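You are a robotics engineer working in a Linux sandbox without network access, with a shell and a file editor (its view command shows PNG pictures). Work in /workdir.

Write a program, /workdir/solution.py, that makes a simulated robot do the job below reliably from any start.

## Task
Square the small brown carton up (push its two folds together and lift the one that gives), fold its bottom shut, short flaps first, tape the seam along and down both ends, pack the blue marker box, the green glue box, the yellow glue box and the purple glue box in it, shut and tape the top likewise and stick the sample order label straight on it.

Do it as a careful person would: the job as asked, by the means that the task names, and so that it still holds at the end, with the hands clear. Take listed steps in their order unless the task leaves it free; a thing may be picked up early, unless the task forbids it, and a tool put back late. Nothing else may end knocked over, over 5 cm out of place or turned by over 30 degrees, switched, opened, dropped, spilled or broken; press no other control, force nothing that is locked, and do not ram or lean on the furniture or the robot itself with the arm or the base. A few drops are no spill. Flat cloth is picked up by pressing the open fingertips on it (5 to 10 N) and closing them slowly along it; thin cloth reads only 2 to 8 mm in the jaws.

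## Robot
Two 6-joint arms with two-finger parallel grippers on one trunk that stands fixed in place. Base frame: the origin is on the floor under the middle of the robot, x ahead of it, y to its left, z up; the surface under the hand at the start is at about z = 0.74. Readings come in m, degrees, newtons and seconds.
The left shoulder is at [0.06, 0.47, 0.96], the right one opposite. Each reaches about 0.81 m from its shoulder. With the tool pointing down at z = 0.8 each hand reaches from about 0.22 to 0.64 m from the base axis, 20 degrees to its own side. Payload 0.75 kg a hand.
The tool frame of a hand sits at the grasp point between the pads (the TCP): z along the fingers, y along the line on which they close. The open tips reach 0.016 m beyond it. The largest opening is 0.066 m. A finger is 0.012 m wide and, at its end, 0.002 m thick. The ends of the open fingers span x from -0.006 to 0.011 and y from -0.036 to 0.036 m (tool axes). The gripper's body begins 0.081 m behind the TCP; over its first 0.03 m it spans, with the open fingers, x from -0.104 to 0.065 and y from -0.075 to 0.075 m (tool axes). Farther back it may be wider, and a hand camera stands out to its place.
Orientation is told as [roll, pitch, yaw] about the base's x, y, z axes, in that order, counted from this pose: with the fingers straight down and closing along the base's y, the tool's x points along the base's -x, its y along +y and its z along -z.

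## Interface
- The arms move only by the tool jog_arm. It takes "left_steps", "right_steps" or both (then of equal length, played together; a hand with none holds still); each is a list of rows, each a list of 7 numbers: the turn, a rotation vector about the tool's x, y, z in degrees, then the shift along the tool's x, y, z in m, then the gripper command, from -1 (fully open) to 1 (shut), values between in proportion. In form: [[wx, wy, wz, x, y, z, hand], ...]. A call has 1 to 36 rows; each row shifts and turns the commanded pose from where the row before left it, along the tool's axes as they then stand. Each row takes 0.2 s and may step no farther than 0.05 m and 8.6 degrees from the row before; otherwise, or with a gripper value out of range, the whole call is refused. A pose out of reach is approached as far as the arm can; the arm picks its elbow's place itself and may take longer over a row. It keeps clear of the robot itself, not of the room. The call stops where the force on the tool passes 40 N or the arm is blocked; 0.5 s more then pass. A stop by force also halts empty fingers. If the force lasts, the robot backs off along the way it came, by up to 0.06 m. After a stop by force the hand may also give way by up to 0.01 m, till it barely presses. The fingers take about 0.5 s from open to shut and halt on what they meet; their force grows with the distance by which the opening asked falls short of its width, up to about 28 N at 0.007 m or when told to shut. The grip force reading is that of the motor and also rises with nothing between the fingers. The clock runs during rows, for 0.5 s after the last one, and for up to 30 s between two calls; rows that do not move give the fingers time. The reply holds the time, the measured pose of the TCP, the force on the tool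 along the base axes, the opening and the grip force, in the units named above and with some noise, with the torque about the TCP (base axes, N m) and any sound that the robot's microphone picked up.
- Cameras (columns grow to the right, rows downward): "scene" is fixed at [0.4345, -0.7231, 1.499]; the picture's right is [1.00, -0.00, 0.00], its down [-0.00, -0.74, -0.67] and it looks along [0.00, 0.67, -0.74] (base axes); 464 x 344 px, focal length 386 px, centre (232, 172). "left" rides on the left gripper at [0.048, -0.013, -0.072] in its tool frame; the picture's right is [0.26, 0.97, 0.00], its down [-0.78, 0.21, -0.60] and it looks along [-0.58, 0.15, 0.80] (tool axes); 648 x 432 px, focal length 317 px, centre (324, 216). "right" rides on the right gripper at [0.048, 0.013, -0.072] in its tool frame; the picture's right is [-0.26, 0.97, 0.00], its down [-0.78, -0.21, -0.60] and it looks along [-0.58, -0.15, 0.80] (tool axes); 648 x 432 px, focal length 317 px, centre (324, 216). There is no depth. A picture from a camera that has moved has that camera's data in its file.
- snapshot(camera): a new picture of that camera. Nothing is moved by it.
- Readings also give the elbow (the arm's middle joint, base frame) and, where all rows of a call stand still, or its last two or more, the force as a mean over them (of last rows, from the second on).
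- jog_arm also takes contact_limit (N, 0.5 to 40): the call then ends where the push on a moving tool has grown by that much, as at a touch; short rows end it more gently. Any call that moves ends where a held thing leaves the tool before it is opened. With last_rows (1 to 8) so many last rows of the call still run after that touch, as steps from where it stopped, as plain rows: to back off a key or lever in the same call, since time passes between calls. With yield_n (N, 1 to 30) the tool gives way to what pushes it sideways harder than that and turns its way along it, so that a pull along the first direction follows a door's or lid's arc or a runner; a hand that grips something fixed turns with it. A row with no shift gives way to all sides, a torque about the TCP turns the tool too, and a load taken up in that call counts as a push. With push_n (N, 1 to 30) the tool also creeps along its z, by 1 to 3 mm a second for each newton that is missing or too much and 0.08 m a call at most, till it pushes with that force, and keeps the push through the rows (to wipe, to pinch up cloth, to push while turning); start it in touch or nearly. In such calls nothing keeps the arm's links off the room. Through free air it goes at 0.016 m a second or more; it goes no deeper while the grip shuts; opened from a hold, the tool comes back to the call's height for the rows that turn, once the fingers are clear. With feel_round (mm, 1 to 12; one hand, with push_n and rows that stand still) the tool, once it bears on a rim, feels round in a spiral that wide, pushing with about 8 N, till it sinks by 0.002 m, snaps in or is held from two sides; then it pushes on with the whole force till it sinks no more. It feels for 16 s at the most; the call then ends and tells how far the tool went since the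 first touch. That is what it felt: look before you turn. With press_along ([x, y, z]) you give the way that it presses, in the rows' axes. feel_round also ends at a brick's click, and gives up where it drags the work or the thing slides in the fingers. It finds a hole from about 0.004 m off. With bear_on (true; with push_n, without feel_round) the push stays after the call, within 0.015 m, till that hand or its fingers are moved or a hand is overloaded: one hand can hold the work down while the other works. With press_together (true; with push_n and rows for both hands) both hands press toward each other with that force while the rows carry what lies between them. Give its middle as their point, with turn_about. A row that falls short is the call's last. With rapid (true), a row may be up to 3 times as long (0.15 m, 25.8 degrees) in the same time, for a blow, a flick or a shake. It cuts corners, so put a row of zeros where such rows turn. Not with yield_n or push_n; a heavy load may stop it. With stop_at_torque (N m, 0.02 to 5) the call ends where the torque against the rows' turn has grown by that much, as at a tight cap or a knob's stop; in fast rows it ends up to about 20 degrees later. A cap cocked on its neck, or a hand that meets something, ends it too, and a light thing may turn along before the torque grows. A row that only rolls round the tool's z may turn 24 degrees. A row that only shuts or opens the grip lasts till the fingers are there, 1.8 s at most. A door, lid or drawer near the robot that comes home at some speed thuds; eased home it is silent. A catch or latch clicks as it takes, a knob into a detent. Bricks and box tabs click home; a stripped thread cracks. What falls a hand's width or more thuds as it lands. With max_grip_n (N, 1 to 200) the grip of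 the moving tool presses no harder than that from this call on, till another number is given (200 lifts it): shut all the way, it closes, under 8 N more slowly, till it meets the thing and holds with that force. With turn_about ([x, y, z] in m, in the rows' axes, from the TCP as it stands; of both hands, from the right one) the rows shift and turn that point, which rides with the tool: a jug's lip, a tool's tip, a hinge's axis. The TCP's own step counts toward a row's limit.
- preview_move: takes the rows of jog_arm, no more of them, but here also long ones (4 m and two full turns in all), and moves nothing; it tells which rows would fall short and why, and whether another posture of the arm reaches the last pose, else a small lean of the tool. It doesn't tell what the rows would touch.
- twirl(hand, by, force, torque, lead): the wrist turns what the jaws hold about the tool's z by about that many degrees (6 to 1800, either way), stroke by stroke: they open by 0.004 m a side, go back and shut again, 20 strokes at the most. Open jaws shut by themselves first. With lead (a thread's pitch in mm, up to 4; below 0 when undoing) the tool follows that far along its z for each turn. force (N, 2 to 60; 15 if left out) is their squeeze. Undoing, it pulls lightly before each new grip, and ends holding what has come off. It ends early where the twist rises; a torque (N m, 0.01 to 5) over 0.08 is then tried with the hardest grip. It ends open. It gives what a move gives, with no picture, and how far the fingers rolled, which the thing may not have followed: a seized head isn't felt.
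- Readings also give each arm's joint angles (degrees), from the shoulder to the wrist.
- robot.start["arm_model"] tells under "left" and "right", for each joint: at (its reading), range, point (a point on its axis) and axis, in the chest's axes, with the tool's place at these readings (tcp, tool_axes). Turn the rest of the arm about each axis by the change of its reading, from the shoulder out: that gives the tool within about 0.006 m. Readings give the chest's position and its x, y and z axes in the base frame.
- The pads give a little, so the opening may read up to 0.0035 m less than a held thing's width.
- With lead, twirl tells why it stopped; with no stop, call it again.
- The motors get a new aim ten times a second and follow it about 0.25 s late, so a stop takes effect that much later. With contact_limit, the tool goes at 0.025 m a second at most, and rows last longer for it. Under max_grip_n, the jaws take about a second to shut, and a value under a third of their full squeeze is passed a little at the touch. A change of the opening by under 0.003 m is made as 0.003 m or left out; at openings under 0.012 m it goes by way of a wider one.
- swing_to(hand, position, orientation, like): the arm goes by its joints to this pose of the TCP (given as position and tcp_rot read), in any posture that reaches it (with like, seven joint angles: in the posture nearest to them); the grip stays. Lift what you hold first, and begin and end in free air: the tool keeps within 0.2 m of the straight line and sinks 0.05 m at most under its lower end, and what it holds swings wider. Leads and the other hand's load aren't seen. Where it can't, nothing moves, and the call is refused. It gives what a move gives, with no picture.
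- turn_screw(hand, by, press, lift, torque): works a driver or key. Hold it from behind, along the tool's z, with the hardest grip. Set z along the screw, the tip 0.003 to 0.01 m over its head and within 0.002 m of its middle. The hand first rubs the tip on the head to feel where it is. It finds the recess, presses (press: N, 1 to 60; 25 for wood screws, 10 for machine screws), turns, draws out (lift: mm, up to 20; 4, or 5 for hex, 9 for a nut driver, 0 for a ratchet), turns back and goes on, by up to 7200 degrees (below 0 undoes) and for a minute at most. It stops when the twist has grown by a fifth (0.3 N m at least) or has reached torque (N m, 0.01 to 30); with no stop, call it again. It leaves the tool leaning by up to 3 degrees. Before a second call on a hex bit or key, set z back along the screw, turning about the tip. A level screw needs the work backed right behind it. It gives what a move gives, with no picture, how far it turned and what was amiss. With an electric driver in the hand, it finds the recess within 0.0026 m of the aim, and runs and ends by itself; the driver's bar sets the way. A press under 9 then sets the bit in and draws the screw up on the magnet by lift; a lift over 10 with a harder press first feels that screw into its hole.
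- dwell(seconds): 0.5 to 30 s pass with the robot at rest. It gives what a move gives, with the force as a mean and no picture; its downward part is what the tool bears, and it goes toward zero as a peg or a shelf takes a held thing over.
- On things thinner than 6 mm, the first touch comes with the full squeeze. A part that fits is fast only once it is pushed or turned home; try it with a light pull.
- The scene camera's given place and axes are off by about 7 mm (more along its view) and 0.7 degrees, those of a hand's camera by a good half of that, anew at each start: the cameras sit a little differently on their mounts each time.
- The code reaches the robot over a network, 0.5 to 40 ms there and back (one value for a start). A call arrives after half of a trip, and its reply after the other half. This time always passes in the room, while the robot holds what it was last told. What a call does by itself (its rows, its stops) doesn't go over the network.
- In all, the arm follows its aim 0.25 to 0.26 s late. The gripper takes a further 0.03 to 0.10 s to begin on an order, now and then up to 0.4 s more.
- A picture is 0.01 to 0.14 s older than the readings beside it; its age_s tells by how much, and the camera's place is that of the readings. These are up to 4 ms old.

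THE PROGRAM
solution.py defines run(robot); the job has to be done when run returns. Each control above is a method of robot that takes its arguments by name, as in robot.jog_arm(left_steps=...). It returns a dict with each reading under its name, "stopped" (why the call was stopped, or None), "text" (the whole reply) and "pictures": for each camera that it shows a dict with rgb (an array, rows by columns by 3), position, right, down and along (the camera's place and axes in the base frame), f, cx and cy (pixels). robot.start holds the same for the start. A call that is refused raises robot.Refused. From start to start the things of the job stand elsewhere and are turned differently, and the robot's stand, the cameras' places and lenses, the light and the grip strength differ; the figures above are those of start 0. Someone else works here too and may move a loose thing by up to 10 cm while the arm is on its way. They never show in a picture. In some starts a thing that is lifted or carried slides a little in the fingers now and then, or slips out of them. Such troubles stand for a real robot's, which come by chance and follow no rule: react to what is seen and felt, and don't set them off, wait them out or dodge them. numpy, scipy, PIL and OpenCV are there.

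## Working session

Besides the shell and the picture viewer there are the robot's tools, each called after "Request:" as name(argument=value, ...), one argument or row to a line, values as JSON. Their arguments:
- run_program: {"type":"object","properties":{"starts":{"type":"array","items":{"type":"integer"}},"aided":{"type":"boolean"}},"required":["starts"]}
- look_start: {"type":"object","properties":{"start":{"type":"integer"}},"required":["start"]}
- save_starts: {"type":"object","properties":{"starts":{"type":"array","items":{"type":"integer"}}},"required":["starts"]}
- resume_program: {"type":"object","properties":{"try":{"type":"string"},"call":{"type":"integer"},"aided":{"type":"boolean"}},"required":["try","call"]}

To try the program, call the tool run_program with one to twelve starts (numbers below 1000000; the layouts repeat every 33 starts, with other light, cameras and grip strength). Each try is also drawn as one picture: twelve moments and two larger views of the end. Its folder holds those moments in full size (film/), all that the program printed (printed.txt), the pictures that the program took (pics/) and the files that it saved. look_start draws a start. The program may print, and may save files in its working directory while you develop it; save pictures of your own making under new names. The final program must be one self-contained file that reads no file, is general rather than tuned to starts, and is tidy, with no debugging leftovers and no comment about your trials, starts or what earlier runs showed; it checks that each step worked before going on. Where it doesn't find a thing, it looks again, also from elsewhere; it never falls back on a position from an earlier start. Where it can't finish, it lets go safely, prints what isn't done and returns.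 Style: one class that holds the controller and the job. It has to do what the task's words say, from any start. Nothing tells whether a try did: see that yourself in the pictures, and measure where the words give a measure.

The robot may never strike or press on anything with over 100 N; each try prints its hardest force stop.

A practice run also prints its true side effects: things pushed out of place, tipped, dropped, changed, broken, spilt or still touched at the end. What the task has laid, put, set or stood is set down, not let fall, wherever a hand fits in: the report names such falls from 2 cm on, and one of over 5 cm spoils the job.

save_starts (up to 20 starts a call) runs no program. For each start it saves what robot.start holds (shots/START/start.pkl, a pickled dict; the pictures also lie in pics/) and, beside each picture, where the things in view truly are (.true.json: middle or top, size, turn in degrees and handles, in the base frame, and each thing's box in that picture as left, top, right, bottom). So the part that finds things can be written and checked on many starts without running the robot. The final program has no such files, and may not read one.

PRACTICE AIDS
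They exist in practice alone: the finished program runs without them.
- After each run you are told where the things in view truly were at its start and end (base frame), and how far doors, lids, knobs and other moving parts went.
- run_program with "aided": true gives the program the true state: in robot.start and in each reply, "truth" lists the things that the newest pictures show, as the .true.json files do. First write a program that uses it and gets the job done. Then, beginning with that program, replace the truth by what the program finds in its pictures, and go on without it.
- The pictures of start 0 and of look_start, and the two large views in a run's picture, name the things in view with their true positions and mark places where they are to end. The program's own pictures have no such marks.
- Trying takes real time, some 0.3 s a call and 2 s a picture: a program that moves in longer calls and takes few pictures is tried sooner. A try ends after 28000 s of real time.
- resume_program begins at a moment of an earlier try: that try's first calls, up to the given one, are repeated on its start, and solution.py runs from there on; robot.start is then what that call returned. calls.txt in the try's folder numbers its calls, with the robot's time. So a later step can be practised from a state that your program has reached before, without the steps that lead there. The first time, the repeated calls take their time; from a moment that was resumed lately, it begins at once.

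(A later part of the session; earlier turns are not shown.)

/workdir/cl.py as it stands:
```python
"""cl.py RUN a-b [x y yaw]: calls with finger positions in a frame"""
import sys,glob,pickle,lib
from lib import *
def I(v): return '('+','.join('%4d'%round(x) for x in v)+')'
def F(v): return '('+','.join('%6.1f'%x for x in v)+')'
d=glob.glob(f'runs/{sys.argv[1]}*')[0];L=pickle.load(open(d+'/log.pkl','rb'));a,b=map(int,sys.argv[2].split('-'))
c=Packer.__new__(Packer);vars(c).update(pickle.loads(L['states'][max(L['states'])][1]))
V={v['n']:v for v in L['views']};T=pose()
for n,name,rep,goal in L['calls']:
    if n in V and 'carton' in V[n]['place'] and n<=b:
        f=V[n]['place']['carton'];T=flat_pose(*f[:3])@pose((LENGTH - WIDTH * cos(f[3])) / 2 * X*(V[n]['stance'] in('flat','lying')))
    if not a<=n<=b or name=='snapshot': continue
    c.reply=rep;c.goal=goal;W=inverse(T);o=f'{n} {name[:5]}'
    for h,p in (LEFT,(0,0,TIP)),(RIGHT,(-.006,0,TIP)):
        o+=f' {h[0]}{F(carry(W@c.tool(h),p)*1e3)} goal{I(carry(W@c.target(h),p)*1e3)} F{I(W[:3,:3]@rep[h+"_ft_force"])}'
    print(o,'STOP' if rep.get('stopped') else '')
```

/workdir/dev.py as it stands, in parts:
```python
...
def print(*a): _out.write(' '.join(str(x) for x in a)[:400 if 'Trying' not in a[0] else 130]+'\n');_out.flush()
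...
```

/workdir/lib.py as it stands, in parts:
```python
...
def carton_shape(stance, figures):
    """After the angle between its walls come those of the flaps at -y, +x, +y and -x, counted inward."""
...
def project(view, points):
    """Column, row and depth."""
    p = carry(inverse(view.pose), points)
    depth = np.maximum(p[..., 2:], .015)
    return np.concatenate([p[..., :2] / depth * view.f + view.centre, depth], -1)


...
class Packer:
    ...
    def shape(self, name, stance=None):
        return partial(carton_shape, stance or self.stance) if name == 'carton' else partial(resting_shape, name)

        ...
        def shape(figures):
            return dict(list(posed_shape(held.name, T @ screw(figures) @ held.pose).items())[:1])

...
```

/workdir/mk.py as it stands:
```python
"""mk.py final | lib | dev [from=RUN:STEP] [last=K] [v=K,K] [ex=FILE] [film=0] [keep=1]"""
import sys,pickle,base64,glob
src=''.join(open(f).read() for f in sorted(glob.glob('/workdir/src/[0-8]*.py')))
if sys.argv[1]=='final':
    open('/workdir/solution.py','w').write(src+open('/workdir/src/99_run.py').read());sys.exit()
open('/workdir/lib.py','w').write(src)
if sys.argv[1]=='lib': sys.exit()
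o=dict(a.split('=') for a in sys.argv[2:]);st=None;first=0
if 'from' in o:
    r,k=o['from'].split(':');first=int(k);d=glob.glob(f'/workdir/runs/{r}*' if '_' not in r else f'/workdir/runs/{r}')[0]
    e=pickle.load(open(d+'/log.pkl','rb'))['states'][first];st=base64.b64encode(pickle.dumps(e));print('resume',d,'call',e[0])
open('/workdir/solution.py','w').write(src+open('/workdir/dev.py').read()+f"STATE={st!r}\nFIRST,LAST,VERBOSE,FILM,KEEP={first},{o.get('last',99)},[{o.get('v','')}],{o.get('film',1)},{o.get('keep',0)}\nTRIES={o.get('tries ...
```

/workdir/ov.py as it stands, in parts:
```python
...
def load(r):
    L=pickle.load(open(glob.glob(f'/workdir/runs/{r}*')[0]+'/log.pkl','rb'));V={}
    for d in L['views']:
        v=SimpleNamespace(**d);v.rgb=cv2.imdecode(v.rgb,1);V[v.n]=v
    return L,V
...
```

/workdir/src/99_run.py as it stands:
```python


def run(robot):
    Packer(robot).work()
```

```bash
cd /workdir && cat dev.py; cat ov.py; cat src/60_tape.py
```

```text
import pickle,base64,traceback,time
np.set_printoptions(precision=3,suppress=True,linewidth=200)
_out=open('out.txt','w')
def print(*a): _out.write(' '.join(str(x) for x in a)[:400 if 'Trying' not in a[0] else 130]+'\n');_out.flush()
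def I(v): return '('+','.join(str(int(round(x))) for x in v)+')'
LOG=SimpleNamespace(n=0,T={},states={},views=[],step=0,calls=[],film=[],fits=[])
def true_place(T,n,stance):
    try:
        if n=='carton':
            P={k[19:]:t for k,t in T.items() if k.startswith('small brown carton')};t=P['']
            if stance=='flat': return np.r_[(np.array(t['centre'])+rz(t['yaw'])@X*.085)[:2],t['yaw']]
            W={k:np.array(P[k+' wall']['centre']) for k in('left','right','back') if k+' wall' in P};o=np.array(t['centre'])
            if 'back' in W: return np.r_[((o+W['back'])/2)[:2],t['yaw']]
            return None
        t=[T[k] for k in T if {'label':'order label','gun':'tape gun','blue':'blue marker'}.get(n,n) in k][0]
        return np.r_[t['centre'][:2],t['yaw']+(90 if n=='label' else 0)]
    except (KeyError,IndexError): return None
class Dev(Packer):
    def call(s,name,**a):
        if s.rehearsal: return None
        r=Packer.call(s,name,**a);LOG.n+=1
        if name=='snapshot': LOG.now={t['name']:t for t in r.get('truth',[])};LOG.T.update(LOG.now)
        LOG.calls.append((LOG.n,name,{k:v for k,v in s.reply.items() if k not in('pictures','text','truth')},dict(s.goal)))
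        if r.get('stopped'): print('STOP',LOG.n,r['stopped'][:110])
        h=[l[:60] for l in r['text'].split('\n') if l.startswith('heard')]
        if h: print('   ',LOG.n,*h)
        return r
    def picture(s,hand):
        v=Packer.picture(s,hand)
        if LOG.step or KEEP: LOG.views.append(dict(vars(v),odds={},rgb=cv2.imencode('.png',v.rgb)[1],n=LOG.n,step=LOG.step,truth=LOG.now,tool={h:s.tool(h) for h in HANDS},place=dict(s.place),stance=s.stance,held=dict(s.held)))
        return v
    def recognise(s,name,views,within,*a):
        b=s.place.get(name);LOG.fits=[];ok=Packer.recognise(s,name,views,within,*a);f=s.place.get(name);t=true_place(LOG.T,name,s.stance)
        if LOG.step or not ok: print('  see',LOG.n,name,'' if ok else 'NOT',*([] if f is None else [I(np.r_[f[:2]*1e3,f[2:]]),'' if b is None else 'moved'+I(np.r_[(f-b)[:2]*1e3,f[2]-b[2]]),'' if t is None else 'err'+I(np.r_[(f[:2]-t[:2])*1e3,wrap(f[2]-t[2],180)])]),*['%.2f %d'%(x.share,x.count) for x in sorted(LOG.fits,key=lambda x:-x.share)[:2]],*[s.stance,len(LOG.fits)]*(len(LOG.fits)>1))
        return ok
    def find_label(s):
        if s.rehearsal: return Packer.find_label(s)
        f=Packer.find_label(s);print('  label',None if f is None else I(f*[1e3,1e3,1]),'%.2f %d'%(LOG.fits[-1].share,LOG.fits[-1].count));return f
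    def inspect(s,*h,**k):
        LOG.fits=[];Packer.inspect(s,*h,**k)
        for f in LOG.fits: print('  inspect',LOG.n,I(f.figures*[1e3,1e3,1e3,1,1,1]),'%.2f %d'%(f.share,f.count),'doubt',I(f.doubt*[1e4,1e4,1e4,10,10,10]))
    def confirm(s,*a):
        try:
            LOG.fits=[];b=s.place[a[0]]
            try: return Packer.confirm(s,*a)
            finally:
                for f in LOG.fits: print('  conf',LOG.n,a[0],I((f.figures-b)[:3]*[1e3,1e3,1]),f.count,f.wrong)
        except Trouble as e:
            if not LENIENT: raise
            print('  (would stop)',e)
    def look_inside(s,n):
        if s.rehearsal: return
        try: Packer.look_inside(s,n)
        finally:
            f=true_place(LOG.T,'carton','upright');o='  inside'
            for b in BOXES:
                t=[t for k,t in LOG.now.items() if k.startswith(b) and 'box' in k]
                if t and f is not None and b not in s.world: f[2]=wrap(f[2],180);o+=' '+b[0]+I(np.r_[carry(inverse(flat_pose(*f)),t[0]['centre'])*1e3,wrap(t[0]['yaw']-f[2],180),t[0]['tilt']])
            print(o)
    def cstr(s):
        o=''
        for t in sorted(LOG.now.values(),key=lambda t:t['name']):
            n=t['name']
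            if n=='small brown carton': o=f"B{I(np.array(t['centre'])*1e3)} y{t['yaw']:.0f} t{t['tilt']} "+o
            elif 'now' in t and (abs(t['now'])>2.5) and 'back wall' not in n and 'right wall' not in n: o+=''.join(w[0] for w in n.split()[3:] if w!='flap').upper()+f"{t['now']:.0f} "
        return o
    def tell(s,tag='',hands=HANDS,snap=True):
        if s.rehearsal: return
        if snap: LOG.film.append((LOG.n+1,LOG.step,cv2.imencode('.jpg',s.call('snapshot',camera='scene')['pictures']['scene']['rgb'])[1]))
        o=f'[{LOG.n}] {tag} '
        for h in hands: o+=f"{h[0].upper()}{I(s.tool(h)[:3,3]*1e3)} e{I((s.tool(h)-s.target(h))[:3,3]*1e3)} F{I(s.reply[h+'_ft_force'])} g{s.opening(h)*1e3:.0f}| "
        if snap and getattr(s.held[RIGHT],'name','')=='gun' and RIGHT in hands and 'blue tape gun' in LOG.now:
            t=LOG.now['blue tape gun'];T=s.tool(RIGHT);y=T[:3,1]*np.sign(s.held[RIGHT].pose[1,1]);d=np.array(t['centre'])-t['handles'][0];x=unit(d-y*(d@y))
            G=pose(t['centre'],np.c_[x,y,np.cross(x,y)])@pose(R=rz(np.degrees(np.arcsin(d@y/norm(d))-np.arcsin(.017/norm(d)))));W=inverse(s.rim()@pose(.002*Z))
            o+='roller'+I(carry(W@G,ROLLER)*1e3)+' model'+I(carry(W@T@s.held[RIGHT].pose,ROLLER)*1e3)+' '
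        print(o+(s.cstr() if snap else ''))
    def move(s,*marks,**o):
        try: Packer.move(s,*marks,**o)
        finally:
            if LOG.step in VERBOSE and not s.rehearsal: s.tell('',[h for h in HANDS if any(h in m for m in marks)])
    def feasible(s,action,*v):
        return Packer.feasible(s,action,*v)
    def perform(s,action,variants=((),),hands=HANDS,touching=()):
        def told(*v):
            if not s.rehearsal: print('  do',getattr(action,'__name__',None) or action.func.__name__,str([x if isinstance(x,(str,int)) else round(float(x),3) for x in v if np.isscalar(x)]),[s.flip[h] for h in hands])
            return action(*v)
        return Packer.perform(s,told,variants,hands,touching)
    def attempt(s,title,step):
        if title not in s.steps(): return Packer.attempt(s,title,step)
        k=list(s.steps()).index(title)
        if k<FIRST: return True

        LOG.step=k;LOG.states[k]=(LOG.n,pickle.dumps({k:v for k,v in vars(s).items() if k not in('robot','reply')}),pickle.dumps(LOG.T))
        if k>LAST: raise KeyboardInterrupt
        print(f'== {k} {title} n{LOG.n} t{s.reply["time"]:.0f}')
        try: return Packer.attempt(s,title,step)
        finally:
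            if FILM: s.tell('end',[])
_fit=fit
def fit(*a,**k):
    f=_fit(*a,**k);LOG.fits.append(f);return f
def run(robot):
    c=Dev(robot)
    if STATE:
        n,st,T=pickle.loads(base64.b64decode(STATE));LOG.n=n;vars(c).update(pickle.loads(st));LOG.T=pickle.loads(T);c.home=c.home or dict(c.place)
    try: job(c)
    except KeyboardInterrupt: pass
    except Exception: _out.write(traceback.format_exc()[-700:])
    finally:
        print('time',c.reply['time'],'calls',LOG.n);pickle.dump(vars(LOG),open('log.pkl','wb'))
def job(c): c.work()
"""ov.py RUN n,n,... [cols scale] : hand views with the outline of the noted shapes; green = on colour edge"""
import sys,glob,pickle,lib
from lib import *
from t_v import mont
def load(r):
    L=pickle.load(open(glob.glob(f'/workdir/runs/{r}*')[0]+'/log.pkl','rb'));V={}
    for d in L['views']:
        v=SimpleNamespace(**d);v.rgb=cv2.imdecode(v.rgb,1);V[v.n]=v
    return L,V
def draw(im,v,sh):
    for col,parts in sh.items():
        px=project(v,np.array(parts));w,nr=outline(px,im.shape[:2]);P=(w@px.reshape(-1,3))[:,:2]
        if not len(P): continue
        i,o=(sample(odds(v,col),(P+k*nr)[None])[0] for k in(-4,4))
        for p,a,b in zip(P,i,o): cv2.circle(im,tuple(np.int32(p*4)),6,(0,255,0) if min(a,-b)>.4 else(255,0,0) if a<-.5 else(255,0,255) if b>.5 else(255,255,0),-1,cv2.LINE_AA,2)
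    return im
def shapes(v,names):
    S=[]
    for n in names:
        if n=='held': S+=[posed_shape(h.name,v.tool[k]@h.pose) for k,h in v.held.items() if h]
        else: S.append(carton_shape(v.stance,v.place[n]) if n=='carton' else resting_shape(n,v.place[n]))
    return S
if __name__=='__main__':
    L,V=load(sys.argv[1]);W=[]
    for a in sys.argv[2].split(','):
        n,*names=a.split(':');v=V[int(n)];im=v.rgb.copy()
        for sh in shapes(v,names or['carton']): draw(im,v,sh)
        W.append(im)
    mont(W,'/workdir/v/a.png',int(sys.argv[3]) if len(sys.argv)>3 else 2,float(sys.argv[4]) if len(sys.argv)>4 else 1.)

    # ---- The tape

    def take_gun(self):
        """Take the gun by its handle, at a slant at which the butt comes to rest on the hand."""
        def action(slant, turn):
            def at(z):
                return {RIGHT: shifted(resting('gun', self.place['gun']) @ gun_grasp(slant, turn), z * Z)}

            self.gap[RIGHT] = .05
            self.reach(at(.07))
            self.confirm('gun', RIGHT)
            self.move(at(.04))
            self.settle(RIGHT)
            self.move(at(0), speed=.06)
            self.settle(RIGHT)
            self.grip({RIGHT: 0})
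            self.expect(abs(self.opening(RIGHT) - .023) < .006, 'the gun is not in the fingers')
            self.hold_gun(inverse(gun_grasp(54)), bulk=False)
            del self.world['gun']
            self.move(at(.08 + .2 * sin(54 - slant)), speed=.05)
            self.hold_gun(self.held[RIGHT].pose)

        if not self.held[RIGHT]:
            self.perform(action, product(SLANTS, (0, 9, -9)), [RIGHT], ['gun', 'table'])

    def hold_gun(self, T, bulk=True):
        """Note how the gun sits in the hand. On its way up from its place or down to it, its bulk is known to fit."""
        points = np.vstack([beads(solid) for solid in gun_solids(T)]) if bulk else carry(T, [(.02, 0, 0)])
        self.held[RIGHT] = SimpleNamespace(name='gun', pose=T, points=points, width=.024, mass=.4, tip=carry(T, ROLLER))

    def return_gun(self):
        """Lay the gun down where it was at the start."""
        def action(slant, farther, turn):
            figures = self.home['gun'] + (farther, 0, turn)
            low = resting('gun', figures) @ gun_grasp(slant)
            self.reach({RIGHT: shifted(low, (.09 + .2 * sin(54 - slant)) * Z)})
            self.hold_gun(self.held[RIGHT].pose, bulk=False)
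            self.move({RIGHT: shifted(low, (.02 + .2 * sin(54 - slant)) * Z)})
            self.move({RIGHT: low}, speed=.03)
            self.held[RIGHT] = None
            self.note('gun', figures)
            if self.rehearsal and (farther or turn) and self.nearness('gun', ['table']) < .004:
                raise Trouble('the gun would touch something')
            self.grip({RIGHT: .05})
            self.shift({RIGHT: .07 * Z})
            self.confirm('gun', RIGHT)

        if self.held[RIGHT] or norm((self.place['gun'] - self.home['gun']) * [1, 1, .002]) > .042:
            self.take_gun()
            self.park(LEFT)
            self.perform(action, product(SLANTS, (0, .015, .025), (0, 9, -9)), [RIGHT], ['gun', 'table'])

    def stroke(self):
        """Roll the tape up the far end, along the seam and down the near end, while the left hand holds the flaps."""
        def gun(x, z, rise, y=0.):
            R = np.column_stack([ry(rise) @ X, ry(rise) @ Z, -Y])
            return {RIGHT: top @ pose((x, y, z) - R @ ROLLER, R) @ inverse(self.held[RIGHT].pose)}

        def over(z, x=-.06, y=0.):
            return {LEFT: top @ tips(np.array([x, y, z]), pointing(X, 30))}

        def beside(z, y=.06):
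            return {LEFT: top @ corner(np.array([.04, y, z]), pointing(-Y, 40))}

        top, self.gap[LEFT] = self.rim() @ pose(.002 * Z), OPEN
        along, force = top[:3, 0], min(9 + self.tries, 13)
        self.reach({**over(.15), **gun(.165, -.015, 78)})
        self.inspect(RIGHT, LEFT, .0004)
        self.confirm('carton')
        self.move(over(.06))
        self.move(over(.004), speed=.05)
        self.press({LEFT: -18 * Z})
        self.foresee(self.stance, self.place['carton'], 90, 100)
        self.move(gun(.15, -.034, 80), speed=.08)
        self.settle(RIGHT)
        self.heard = ''
        self.move(gun(.135, -.034, 80), speed=.03)
        self.press({RIGHT: 4 * Z - force * along})
        self.move(gun(.135, -.004, 76), speed=.03)
        self.move(gun(.135, .012, 74), gun(.131, .022, 72), speed=.03, pushes={RIGHT: 4 * Z})
        self.listen('rip', 'the tape does not take on the far end')
        self.settle(RIGHT, tolerance=.003)
        self.move(gun(.11, .022, 72), speed=.03, pushes={RIGHT: -2 * along})
        self.move(gun(.108, .012, 72), speed=.02, pushes={RIGHT: -9 * Z - 2 * along})
        self.move(gun(.055, .012, 72), speed=.04)
        self.press({RIGHT: -11 * Z})
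        self.move(over(.02, -.075), pushes={LEFT: 0 * Z})
        self.move(over(.04, -.09, .1), beside(.04, .1), beside(.02))
        self.move(beside(.002), speed=.04, pushes={LEFT: -15 * Z})
        self.move(gun(-.06, .012, 60), gun(-.12, .012, 50), speed=.05, pushes={RIGHT: -9 * Z - along})
        self.move(gun(-.143, .01, 45), speed=.03, pushes={RIGHT: -2 * along})
        self.settle(RIGHT, tolerance=.003)
        self.expect('snap' not in self.heard, 'the tape has torn on the seam')
        self.listen('rip', 'the tape does not run along the seam')
        self.move(gun(-.143, -.008, 42), speed=.03, pushes={RIGHT: -3 * Z})
        self.move(gun(-.135, -.01, 40), speed=.02, pushes={RIGHT: force * along - 3 * Z})
        self.move(gun(-.135, -.03, 38), speed=.03)
        self.listen('rip', 'the tape does not take on the near end')
        self.move(gun(-.16, -.026, 45), speed=.04, pushes={RIGHT: 0 * Z})
        self.move(gun(-.175, .01, 55), gun(-.19, .05, 55, -.06), speed=.04)
        self.listen('snap', 'the tape has not come off the gun')
        self.move(beside(.06), pushes={LEFT: 0 * Z})

    def tape(self):
        self.park(LEFT)
        self.take_gun()
        self.perform(self.stroke, touching=['carton'])
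        self.park(RIGHT)
        self.watch('carton', [LEFT])
        self.expect(self.place['carton'][[4, 6]].min() > 75, 'the tape does not hold the flaps')
```

```bash
cd /workdir && python3 cl.py 090_start101 94-150; cat runs/090_start106/out.txt | sed -n '/== 5/,/see 193/p' | cut -c1-200
```

```text
95 jog_a l(-259.3,  -1.7,  67.5) goal(-256,   0,  71) F(   1,   1,   2) r( 129.0,-125.9, 271.7) goal( 129,-127, 271) F(  -3,   4,   1) 
96 jog_a l(-260.0,  -2.1,  66.6) goal(-256,   0,  71) F(   0,   0,   2) r( 180.8,   0.0,  80.4) goal( 182,   0,  79) F(   1,  -5,   2) 
98 jog_a l(-257.0,   0.3,   3.1) goal(-256,   0,   5) F(   0,  -2,   3) r( 181.1,  -0.2,  12.1) goal( 182,   0,  13) F(   1,  -6,   3) 
99 jog_a l(-256.9,   0.6,   2.2) goal(-256,   0,   3) F(  -2,  -1,   3) r( 181.5,   0.6,  10.7) goal( 182,   0,  11) F(   2,  -5,   2) 
100 jog_a l(-256.9,   0.2,   0.9) goal(-256,   0,   1) F(  -3,  -3,   7) r( 181.5,   0.6,   8.8) goal( 182,   0,   9) F(   1,  -5,   4) 
101 jog_a l(-256.9,   0.4,   0.8) goal(-256,   0,  -1) F( -10,  -5,  16) r( 181.4,   0.8,   8.7) goal( 182,   0,   7) F(   3, -10,   8) 
102 jog_a l(-257.6,  -0.9,   1.7) goal(-256,   0,   3) F(   1,   2,  -6) r( 181.4,  -0.3,   8.8) goal( 182,   0,   9) F(   0,   4,  -2) 
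103 jog_a l(-250.0,  -1.0,   2.0) goal(-249,   0,   3) F(  -2,  -1,   1) r( 181.7,  -0.2,   8.8) goal( 182,   0,   9) F(   0,   6,  -3) 
104 jog_a l(-243.9,  -0.2,   1.7) goal(-222,   0,   3) F(   4,   0,   1) r( 181.5,  -0.4,   8.9) goal( 182,   0,   9) F(   1,  -1,   1) STOP
105 jog_a l(-238.3,  -0.2,   8.1) goal(-243,   0,   2) F(   9,  -1,   8) r( 181.4,  -0.3,   9.0) goal( 181,  -1,   8) F(   1,  -1,   2) 
106 jog_a l(-238.4,  -0.1,   8.2) goal(-243,   0,   2) F(  10,  -1,   8) r( 181.5,  -0.2,   9.0) goal( 181,  -1,   8) F(   0,  -1,   1) 
107 jog_a l(-261.8,  -2.8,  27.1) goal(-258,   0,  31) F(   1,   3,  -5) r( 181.5,  -0.1,   9.1) goal( 181,  -1,   8) F(   0,   0,   1) 
108 jog_a l(-261.9,  -3.1,  69.0) goal(-258,   0,  71) F(   1,   2,  -4) r( 181.5,  -0.1,   9.1) goal( 181,  -1,   8) F(   0,  -1,   0) 
109 jog_a l(-260.7,  -1.4, 110.9) goal(-258,   0, 111) F(   0,   0,  -4) r( 181.5,  -0.0,   9.1) goal( 181,  -1,   8) F(   0,  -1,   0) 
110 jog_a l(-260.4,  -1.1, 111.3) goal(-258,   0, 111) F(   1,   1,  -4) r( 192.2,  -3.8,  36.4) goal( 192,  -1,  40) F(  -1,   6,  -3) 
111 jog_a l(-260.4,  -0.7, 111.7) goal(-258,   0, 111) F(   1,   0,  -3) r( 192.9,  -1.3,  74.8) goal( 192,  -1,  80) F(  -1,  -1,  -3) 
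112 jog_a l(-260.2,  -0.4, 112.0) goal(-258,   0, 111) F(   0,   1,  -3) r( 193.3,  -0.8, 115.4) goal( 192,  -1, 120) F(   0,  -1,  -4) 
113 jog_a l(-248.2, -10.9, 261.9) goal(-244, -11, 262) F(   0,   1,  -2) r( 193.4,  -0.1, 116.5) goal( 192,  -1, 120) F(   0,   0,  -3) 
114 swing l(-244.6, -13.0, 263.8) goal(-244, -11, 262) F(   0,   1,  -2) r( 193.5,   0.1, 116.8) goal( 192,  -1, 120) F(   0,   0,  -3) 
115 jog_a l(-244.3, -12.4, 264.6) goal(-244, -11, 262) F(   0,   0,  -2) r( 135.8,-123.8, 269.9) goal( 134,-124, 269) F(  -2,   5,   1) 
116 swing l(-244.3, -12.3, 264.8) goal(-244, -11, 262) F(   0,   1,  -2) r( 134.8,-125.4, 268.8) goal( 134,-124, 269) F(  -2,   6,   2) 
120 jog_a l(-183.5, -39.2,  69.8) goal(-185, -40,  71) F(  -2,   0,   1) r( 128.4,-127.6, 271.4) goal( 128,-124, 269) F(   0,   2,   0) 
121 jog_a l(-183.2, -39.2,  69.7) goal(-185, -40,  71) F(   0,  -1,   1) r( 112.1, -35.5,  68.8) goal( 112, -35,  71) F(   3,  -6,   1) 
123 jog_a l(-186.8, -40.9,  10.9) goal(-185, -40,  12) F(  -1,   1,   5) r( 112.4, -35.8,  12.5) goal( 112, -35,  12) F(   0,   0,   6) 
124 jog_a l(-186.8, -40.8,  10.8) goal(-185, -40,  12) F(   2,   0,   7) r( 112.2, -35.7,  12.5) goal( 112, -35,  12) F(   1,  -1,  10) 
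125 jog_a l(-191.2, -45.4,  11.5) goal(-191, -45,  12) F(   5,   3,   0) r( 109.2, -33.6,  12.1) goal( 105, -34,  12) F(   5,  -4,   6) 
126 jog_a l(-191.4, -45.1,  70.6) goal(-191, -45,  71) F(  -1,  -1,  -4) r( 108.6, -35.8,  69.7) goal( 105, -34,  71) F(   1,  -1,  -3) 
127 jog_a l(-248.5, -12.5, 268.5) goal(-247, -14, 265) F(   1,   1,  -3) r( 108.5, -35.2,  71.0) goal( 105, -34,  71) F(  -1,   0,  -3) 
128 jog_a l(-249.0, -11.8, 269.4) goal(-247, -14, 265) F(   1,   1,  -2) r( 121.3,-126.7, 270.7) goal( 124,-128, 271) F(  -3,   5,   0) 
132 jog_a l(-256.8,   2.1,  73.3) goal(-256,   0,  71) F(   1,   1,   2) r( 124.8,-126.3, 270.4) goal( 127,-127, 271) F(  -2,   4,  -1) 
133 jog_a l(-257.4,   1.5,  72.8) goal(-256,   0,  71) F(   1,   0,   1) r( 182.6,   1.2,  77.3) goal( 182,   0,  79) F(   1,  -5,   1) 
135 jog_a l(-258.6,   1.1,   4.3) goal(-256,   0,   5) F(   0,  -3,   4) r( 183.2,   0.1,  13.5) goal( 182,   0,  13) F(   1,  -4,   2) 
136 jog_a l(-258.3,   1.2,   1.6) goal(-256,   0,   3) F(  -2,  -2,   4) r( 183.2,   0.5,  11.9) goal( 182,   0,  11) F(   0,  -5,   1) 
137 jog_a l(-258.1,   1.1,   1.1) goal(-256,   0,   1) F(  -6,  -4,  10) r( 183.1,   0.5,   9.7) goal( 182,   0,   9) F(   0,  -4,   2) 
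138 jog_a l(-258.0,   1.2,   1.0) goal(-256,   0,  -1) F(  -8,  -3,  12) r( 183.0,   0.8,   9.6) goal( 182,   0,   7) F(   3,  -6,   6) 
139 jog_a l(-258.1,  -0.2,   2.2) goal(-256,   0,   3) F(   1,   2,  -5) r( 183.2,   0.5,   9.8) goal( 182,   0,  10) F(  -2,   6,  -3) 
140 jog_a l(-249.6,   1.7,   3.4) goal(-249,   0,   3) F(  -2,  -2,   2) r( 183.4,   0.3,   9.7) goal( 182,   0,  10) F(  -1,   6,  -2) 
141 jog_a l(-245.5,   1.0,   3.0) goal(-222,   0,   2) F(   0,  -1,   1) r( 183.2,   0.2,  10.0) goal( 182,   0,  10) F(  -1,  -1,   0) STOP
142 jog_a l(-240.7,   1.2,   8.2) goal(-245,   1,   3) F(   5,  -4,  12) r( 183.2,   0.3,  10.0) goal( 183,   0,   9) F(   0,  -1,   1) 
143 jog_a l(-240.7,   1.2,   8.2) goal(-245,   1,   3) F(   4,  -3,  12) r( 183.1,   0.3,  10.1) goal( 183,   0,   9) F(   0,  -1,   0) 
144 jog_a l(-261.8,  -0.5,  28.5) goal(-259,   1,  32) F(   2,   2,  -5) r( 183.1,   0.4,  10.1) goal( 183,   0,   9) F(   0,  -2,   1) 
145 jog_a l(-261.0,  -0.4,  69.7) goal(-259,   1,  72) F(   0,   3,  -3) r( 183.1,   0.4,  10.1) goal( 183,   0,   9) F(   1,  -1,   0) 
146 jog_a l(-260.0,   0.3, 108.5) goal(-259,   1, 112) F(   1,   0,  -4) r( 183.1,   0.4,  10.2) goal( 183,   0,   9) F(   0,  -1,   1) 
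147 jog_a l(-259.9,   0.7, 108.9) goal(-259,   1, 112) F(   1,  -1,  -4) r( 196.8,  -3.4,  36.6) goal( 195,   0,  40) F(  -1,   7,  -3) 
148 jog_a l(-259.8,   1.0, 109.3) goal(-259,   1, 112) F(   1,   0,  -4) r( 196.8,   0.3,  77.7) goal( 195,   0,  80) F(   0,   1,  -2) 
149 jog_a l(-259.7,   1.4, 109.7) goal(-259,   1, 112) F(   1,   0,  -3) r( 196.8,  -1.6, 117.0) goal( 195,   0, 120) F(   0,   0,  -3) 
150 jog_a l(-241.9, -11.7, 261.9) goal(-244, -10, 262) F(   1,   0,  -3) r( 196.7,  -1.1, 118.1) goal( 195,   0, 120) F(   0,   0,  -2) 
== 5 fold the long bottom flaps n155 t288
  do action [48] [0, 0]
  conf 158 carton (-1,1,0) 29 38
  see 166 carton NOT (372,-46,-18,90,52,100,52,100) moved(0,0,0) err(0,4,0) 0.72 251 0.70 275 upended 11
  see 170 carton  (371,-47,-17,87,53,100,81,95) moved(0,-1,1) err(-1,3,1) 0.66 520 0.66 520 upended 11
[172] end B(343,-132,876) y-18 t90 BB52 FB52 LB101 LW88 RB104 
== 6 tape the bottom n172 t319
  do action [14, 9] [0]
  conf 175 gun (1,3,2) 132 64
  do stroke [] [0, 0]
  inspect 185 (0,0,0,0,6,0) 0.72 152 doubt (4,1,4,5,4,5)
  conf 186 carton (0,-1,1) 31 54
Trying to tape the bottom: the carton is not where it was
  see 193 carton NOT (371,-47,-17,87,53,100,81,95) moved(0,0,0) err(-1,3,1) 0.47 181 0.21 35 upended 11
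```

```bash
cd /workdir && python3 - <<'E'
from ov import *
L,V=load('090_start106')
print([(n,v.hand,v.step) for n,v in V.items()][:60])
E
python3 ov.py 090_start106 165,166,169,170,192,193 2 1
```

```text
[(42, 'left', 1), (48, 'left', 1), (55, 'left', 1), (61, 'left', 1), (67, 'left', 1), (72, 'left', 1), (79, 'scene', 1), (86, 'left', 1), (87, 'right', 1), (88, 'scene', 1), (92, 'scene', 2), (115, 'left', 2), (116, 'right', 2), (117, 'scene', 2), (121, 'scene', 3), (133, 'left', 3), (134, 'right', 3), (135, 'scene', 3), (139, 'scene', 4), (148, 'left', 4), (149, 'right', 4), (152, 'left', 4), (153, 'right', 4), (154, 'scene', 4), (158, 'scene', 5), (165, 'left', 5), (166, 'right', 5), (169, 'left', 5), (170, 'right', 5), (171, 'scene', 5), (175, 'right', 6), (185, 'left', 6), (186, 'scene', 6), (192, 'left', 6), (193, 'right', 6), (196, 'left', 6), (197, 'right', 6), (200, 'left', 6), (201, 'right', 6), (211, 'left', 6), (212, 'right', 6), (215, 'left', 6), (216, 'right', 6), (219, 'left', 6), (220, 'right', 6), (230, 'left', 6), (231, 'right', 6), (234, 'left', 6), (235, 'right', 6), (238, 'left', 6), (239, 'right', 6), (255, 'right', 6)]
```

View /workdir/v/a.png

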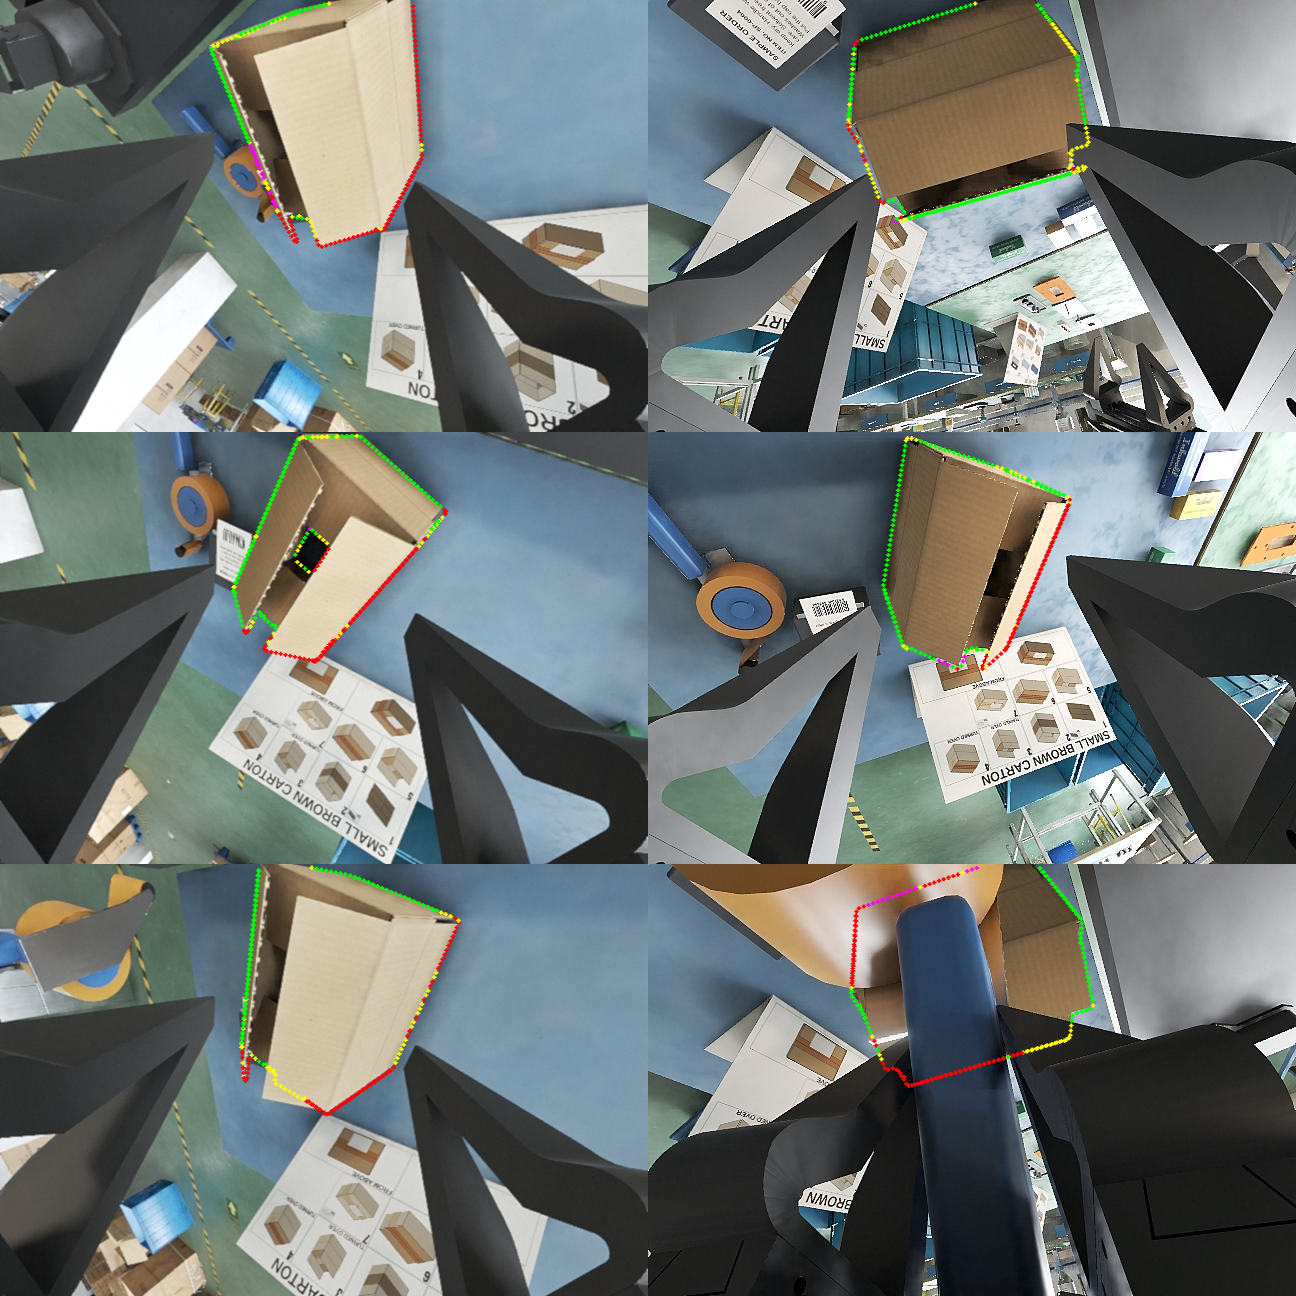

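```bash
cd /workdir && cat > t_br.py <<'E'
from ov import *
import glob
rows=[]
for d in sorted(glob.glob('runs/08[3-9]*')+glob.glob('runs/090*')):
    try: L,V=load(d[5:])
    except Exception as e: continue
    for cam in ('left','right','scene'):
        S=[];
        for n,v in V.items():
            if v.hand!=cam or 'carton' not in v.place or v.white is None or v.held.get(cam): continue
            parts=carton_shape(v.stance,v.place['carton'])['brown'];px=project(v,np.array(parts))
            m=np.zeros(v.rgb.shape[:2],np.uint8)
            for c in np.clip(px[...,:2],-3e4,3e4): cv2.fillConvexPoly(m,cv2.convexHull(np.int32(c)),1)
            m=cv2.erode(m,np.ones((9,9)))>0
            hsv=cv2.cvtColor(cv2.GaussianBlur((v.rgb/255/v.white).astype(np.float32),(0,0),.6),cv2.COLOR_RGB2HSV)[m][::7]
            S.append(hsv)
        if not S: continue
        S=np.vstack(S);S=S[(S[:,0]>5)&(S[:,0]<70)&(S[:,1]>.06)]
        o=f'{d[5:]:13}{cam[0]} w{np.round(v.white if v.hand==cam else [x for x in V.values() if x.hand==cam][-1].white,2)}'
        for a,b in (.3,.5),(.5,.7),(.7,.8),(.8,.87),(.87,1.3):
            s=S[(S[:,2]>a)&(S[:,2]<=b)]
            o+=' | '+('%3.0f %.2f'%(np.median(s[:,0]),np.median(s[:,1])) if len(s)>300 else '        ')
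        print(o)
E
python3 mk.py lib; python3 t_br.py
```

```text
083_start33  l w[1.03 1.01 0.97] |  30 0.42 |  34 0.36 |  36 0.30 |  38 0.24 |         
083_start33  r w[1.03 1.01 0.96] |  30 0.44 |  33 0.39 |  34 0.37 |          |         
083_start33  s w[1.   1.01 0.98] |  28 0.45 |  30 0.41 |          |          |         
083_start34  l w[1.06 1.01 0.93] |  32 0.29 |  34 0.38 |  38 0.28 |  39 0.26 |  39 0.26
083_start34  r w[1.03 1.01 0.96] |  31 0.35 |  32 0.40 |  34 0.38 |          |         
083_start34  s w[1.05 1.01 0.94] |          |  30 0.42 |          |          |         
083_start39  l w[1.03 1.   0.96] |  30 0.41 |  32 0.38 |  36 0.29 |  38 0.25 |  38 0.22
083_start39  r w[1.04 1.   0.96] |  30 0.44 |  33 0.39 |  36 0.28 |          |         
083_start39  s w[1.03 1.01 0.96] |  31 0.36 |  33 0.37 |  37 0.28 |  38 0.25 |         
083_start40  l w[1.06 1.01 0.93] |  31 0.40 |  35 0.38 |  36 0.36 |  39 0.24 |  39 0.21
083_start40  r w[1.04 1.01 0.94] |  31 0.43 |  33 0.40 |  34 0.39 |          |         
083_start40  s w[0.98 1.01 0.95] |  27 0.45 |  27 0.43 |  29 0.42 |          |         
084_start34  l w[1.06 1.01 0.93] |  32 0.27 |  33 0.38 |  38 0.28 |  39 0.25 |         
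084_start34  r w[1.03 1.01 0.96] |  30 0.36 |  33 0.40 |  34 0.38 |          |         
084_start34  s w[1.05 1.01 0.94] |          |  30 0.41 |          |          |         
085_start34  l w[1.06 1.01 0.93] |          |  33 0.39 |  38 0.28 |          |         
085_start34  r w[1.03 1.01 0.96] |  29 0.44 |  32 0.40 |          |          |         
085_start34  s w[1.05 1.01 0.94] |          |  31 0.41 |          |          |         
086_start39  l w[1.03 1.   0.96] |  31 0.39 |  33 0.33 |  36 0.29 |  37 0.28 |  38 0.26
086_start39  r w[1.04 1.   0.96] |  30 0.44 |  32 0.37 |          |          |         
086_start39  s w[1.03 1.01 0.96] |  32 0.35 |  33 0.34 |  37 0.28 |  38 0.26 |         
087_start66  l w[1.02 1.02 0.96] |  30 0.44 |  35 0.36 |  36 0.34 |  38 0.20 |  38 0.20
087_start66  r w[1.   1.02 0.98] |  31 0.43 |  33 0.38 |  35 0.36 |          |         
087_start66  s w[1.05 1.01 0.94] |  31 0.42 |  35 0.35 |  38 0.29 |  38 0.15 |         
087_start68  l w[1.05 1.01 0.93] |  31 0.32 |  31 0.42 |  34 0.39 |  35 0.37 |         
087_start68  r w[1.04 1.   0.95] |  30 0.42 |  33 0.41 |  36 0.37 |          |         
087_start68  s w[0.98 1.01 1.01] |          |  27 0.55 |  29 0.52 |  30 0.50 |         
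087_start69  l w[1.03 1.01 0.96] |  31 0.42 |  35 0.37 |  37 0.27 |  38 0.24 |         
087_start69  r w[1.02 1.01 0.97] |  31 0.44 |  34 0.39 |  35 0.37 |          |         
087_start69  s w[1.01 1.02 0.97] |  32 0.36 |  34 0.38 |  35 0.36 |  38 0.27 |  39 0.25
087_start70  l w[1.   1.01 0.99] |  32 0.41 |  35 0.37 |  37 0.34 |  38 0.24 |  38 0.22
087_start70  r w[1.02 1.01 0.97] |  31 0.42 |  34 0.39 |  34 0.36 |          |         
087_start70  s w[0.99 1.01 0.99] |  30 0.43 |  33 0.39 |          |          |         
088_start66  l w[1.01 1.01 0.98] |  31 0.44 |  35 0.38 |  37 0.36 |  39 0.24 |  39 0.22
088_start66  r w[1.   1.02 0.98] |  32 0.42 |  34 0.39 |  35 0.36 |          |         
088_start66  s w[1.05 1.   0.95] |  31 0.42 |  35 0.36 |  38 0.28 |  39 0.16 |         
088_start68  l w[1.07 1.   0.93] |  33 0.39 |  34 0.40 |  36 0.38 |  37 0.36 |         
088_start68  r w[1.03 1.   0.96] |          |  34 0.41 |  36 0.39 |          |         
088_start68  s w[1.1 1.  0.9] |          |  34 0.41 |  36 0.37 |          |         
088_start69  l w[1.03 1.   0.96] |  30 0.42 |  34 0.37 |  38 0.27 |  38 0.23 |  38 0.22
088_start69  r w[1.02 1.01 0.97] |  31 0.43 |  34 0.40 |  36 0.36 |          |         
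088_start69  s w[1.01 1.02 0.97] |  31 0.36 |  33 0.37 |  35 0.34 |  38 0.26 |  39 0.24
089_start68  l w[1.07 1.   0.93] |  31 0.40 |  33 0.38 |  36 0.33 |  36 0.37 |  41 0.19
089_start68  r w[1.03 1.   0.96] |  31 0.45 |  35 0.41 |  35 0.39 |          |         
089_start68  s w[1.1 1.  0.9] |  30 0.41 |  34 0.41 |  36 0.38 |          |  39 0.18
090_start101 l w[1.01 1.   0.98] |  31 0.41 |  34 0.33 |  36 0.27 |  38 0.18 |  37 0.13
090_start101 r w[1. 1. 1.] |  33 0.37 |  33 0.34 |  35 0.33 |  35 0.30 |         
090_start101 s w[1.   1.01 0.98] |  28 0.35 |  29 0.38 |  31 0.38 |  31 0.35 |  32 0.22
090_start103 l w[1.04 0.99 0.97] |  30 0.43 |  31 0.41 |  36 0.35 |  37 0.32 |  40 0.19
090_start103 r w[1.   1.02 0.98] |  31 0.44 |  30 0.44 |  35 0.38 |  37 0.36 |  37 0.33
090_start103 s w[1.05 1.   0.95] |  30 0.26 |  34 0.38 |  37 0.33 |  39 0.24 |  40 0.18
090_start104 l w[0.99 1.   1.02] |  30 0.39 |  32 0.34 |  34 0.33 |  36 0.24 |  38 0.19
090_start104 r w[1.01 1.   0.98] |  31 0.45 |  32 0.40 |  33 0.39 |          |         
090_start104 s w[0.99 1.   1.01] |  31 0.43 |  32 0.38 |          |          |         
090_start106 l w[1.   1.   0.99] |  31 0.41 |  33 0.40 |  37 0.30 |  39 0.19 |  39 0.17
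090_start106 r w[1.01 1.   0.99] |  33 0.40 |  32 0.43 |  36 0.32 |  37 0.31 |         
090_start106 s w[1.01 1.01 0.98] |  33 0.14 |  34 0.35 |  37 0.30 |  37 0.28 |  38 0.16
```

```bash
cd /workdir && ls runs/090_start103 runs/090_start103/pics | head -30; cat t_wb.py; cat sv.py; df -h /workdir | tail -1; nproc
```

```text
runs/090_start103:
calls.txt
film
film.png
log.pkl
out.txt
pics
printed.txt
solution.py

runs/090_start103/pics:
000_left.json
000_left.png
000_right.json
000_right.png
000_scene.json
000_scene.png
007_left.json
007_left.png
008_right.json
008_right.png
011_left.json
011_left.png
012_right.json
012_right.png
014_left.json
014_left.png
015_right.json
015_right.png
017_left.json
from ov import *
from dry import layout
from t_v import truth
import os
np.set_printoptions(precision=2,suppress=True,linewidth=200)
def B(views,share=.01,sat=.72):
    pixels = np.vstack([view.rgb[::2, ::2].reshape(-1, 3) for view in views]).astype(float)
    pale = pixels[(pixels.max(1) < 230) & (pixels.min(1) > sat * pixels.max(1))]
    pale = pale[np.argsort(-pale.min(1))[:int(len(pixels)*share)]]
    return np.median(pale / pale.mean(1, keepdims=True), axis=0)
for s in range(33):
    st=pickle.load(open(f'shots/{s}/start.pkl','rb'));sh=st['pictures']['scene']
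    v=SimpleNamespace(pose=pose(sh['position'], np.column_stack([sh['right'], sh['down'], sh['along']])),rgb=np.ascontiguousarray(sh['rgb']),odds={},f=sh['f'],centre=np.array([sh['cx'], sh['cy']]) - .5)
    try: f=np.r_[truth(layout(s),'carton'),2,0,0,0,0]
    except Exception: continue
    o=f'{s:2d}'
    for w in white_balance([v]),B([v],.03),B([v],.02):
        v.white=w;v.odds={};r=fit([v],partial(carton_shape,'flat'),f,np.array([.03,.03,15]+[.01]*5));o+=f'  {w} {r.count:3d} {r.wrong:3d}'
    print(o)
import pickle,glob,sys,os
import lib
from lib import *
np.set_printoptions(precision=3,suppress=True,linewidth=200)
# harvest surveys into layouts.pkl and print errors of the survey
src=open('dev.py').read();exec(src[src.index('def true_place'):src.index('class Dev')])
L=pickle.load(open('layouts.pkl','rb')) if os.path.exists('layouts.pkl') else {}
for d in sorted(sum((glob.glob(f'runs/{r}_*') for r in sys.argv[1:]),[])):
    s=int(d.split('start')[1]);S=pickle.load(open(d+'/log.pkl','rb'))['states']
    if 1 not in S: print(s,'no survey');continue
    st=pickle.loads(S[1][1]);T=pickle.loads(S[1][2]);o=f'{s%33:2d} {s} '
    for n,f in st['place'].items():
        t=true_place(T,n,'flat')
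        if t is not None:
            e=np.r_[(f[:2]-t[:2])*1e3,wrap(f[2]-t[2],180)]
            if np.abs(e).max()>4: o+=f' {n} err{np.round(e)}'
    print(o,'gun',st['place']['gun'],'label',st['place']['label'],'edge %.2f'%st['table'][0,0])
    if T: L[s%33]=dict(T=T,table=st['table'],world=st['world'])
pickle.dump(L,open('layouts.pkl','wb'))
/dev/vda        252G  4.2G   78G   6% /
2
```

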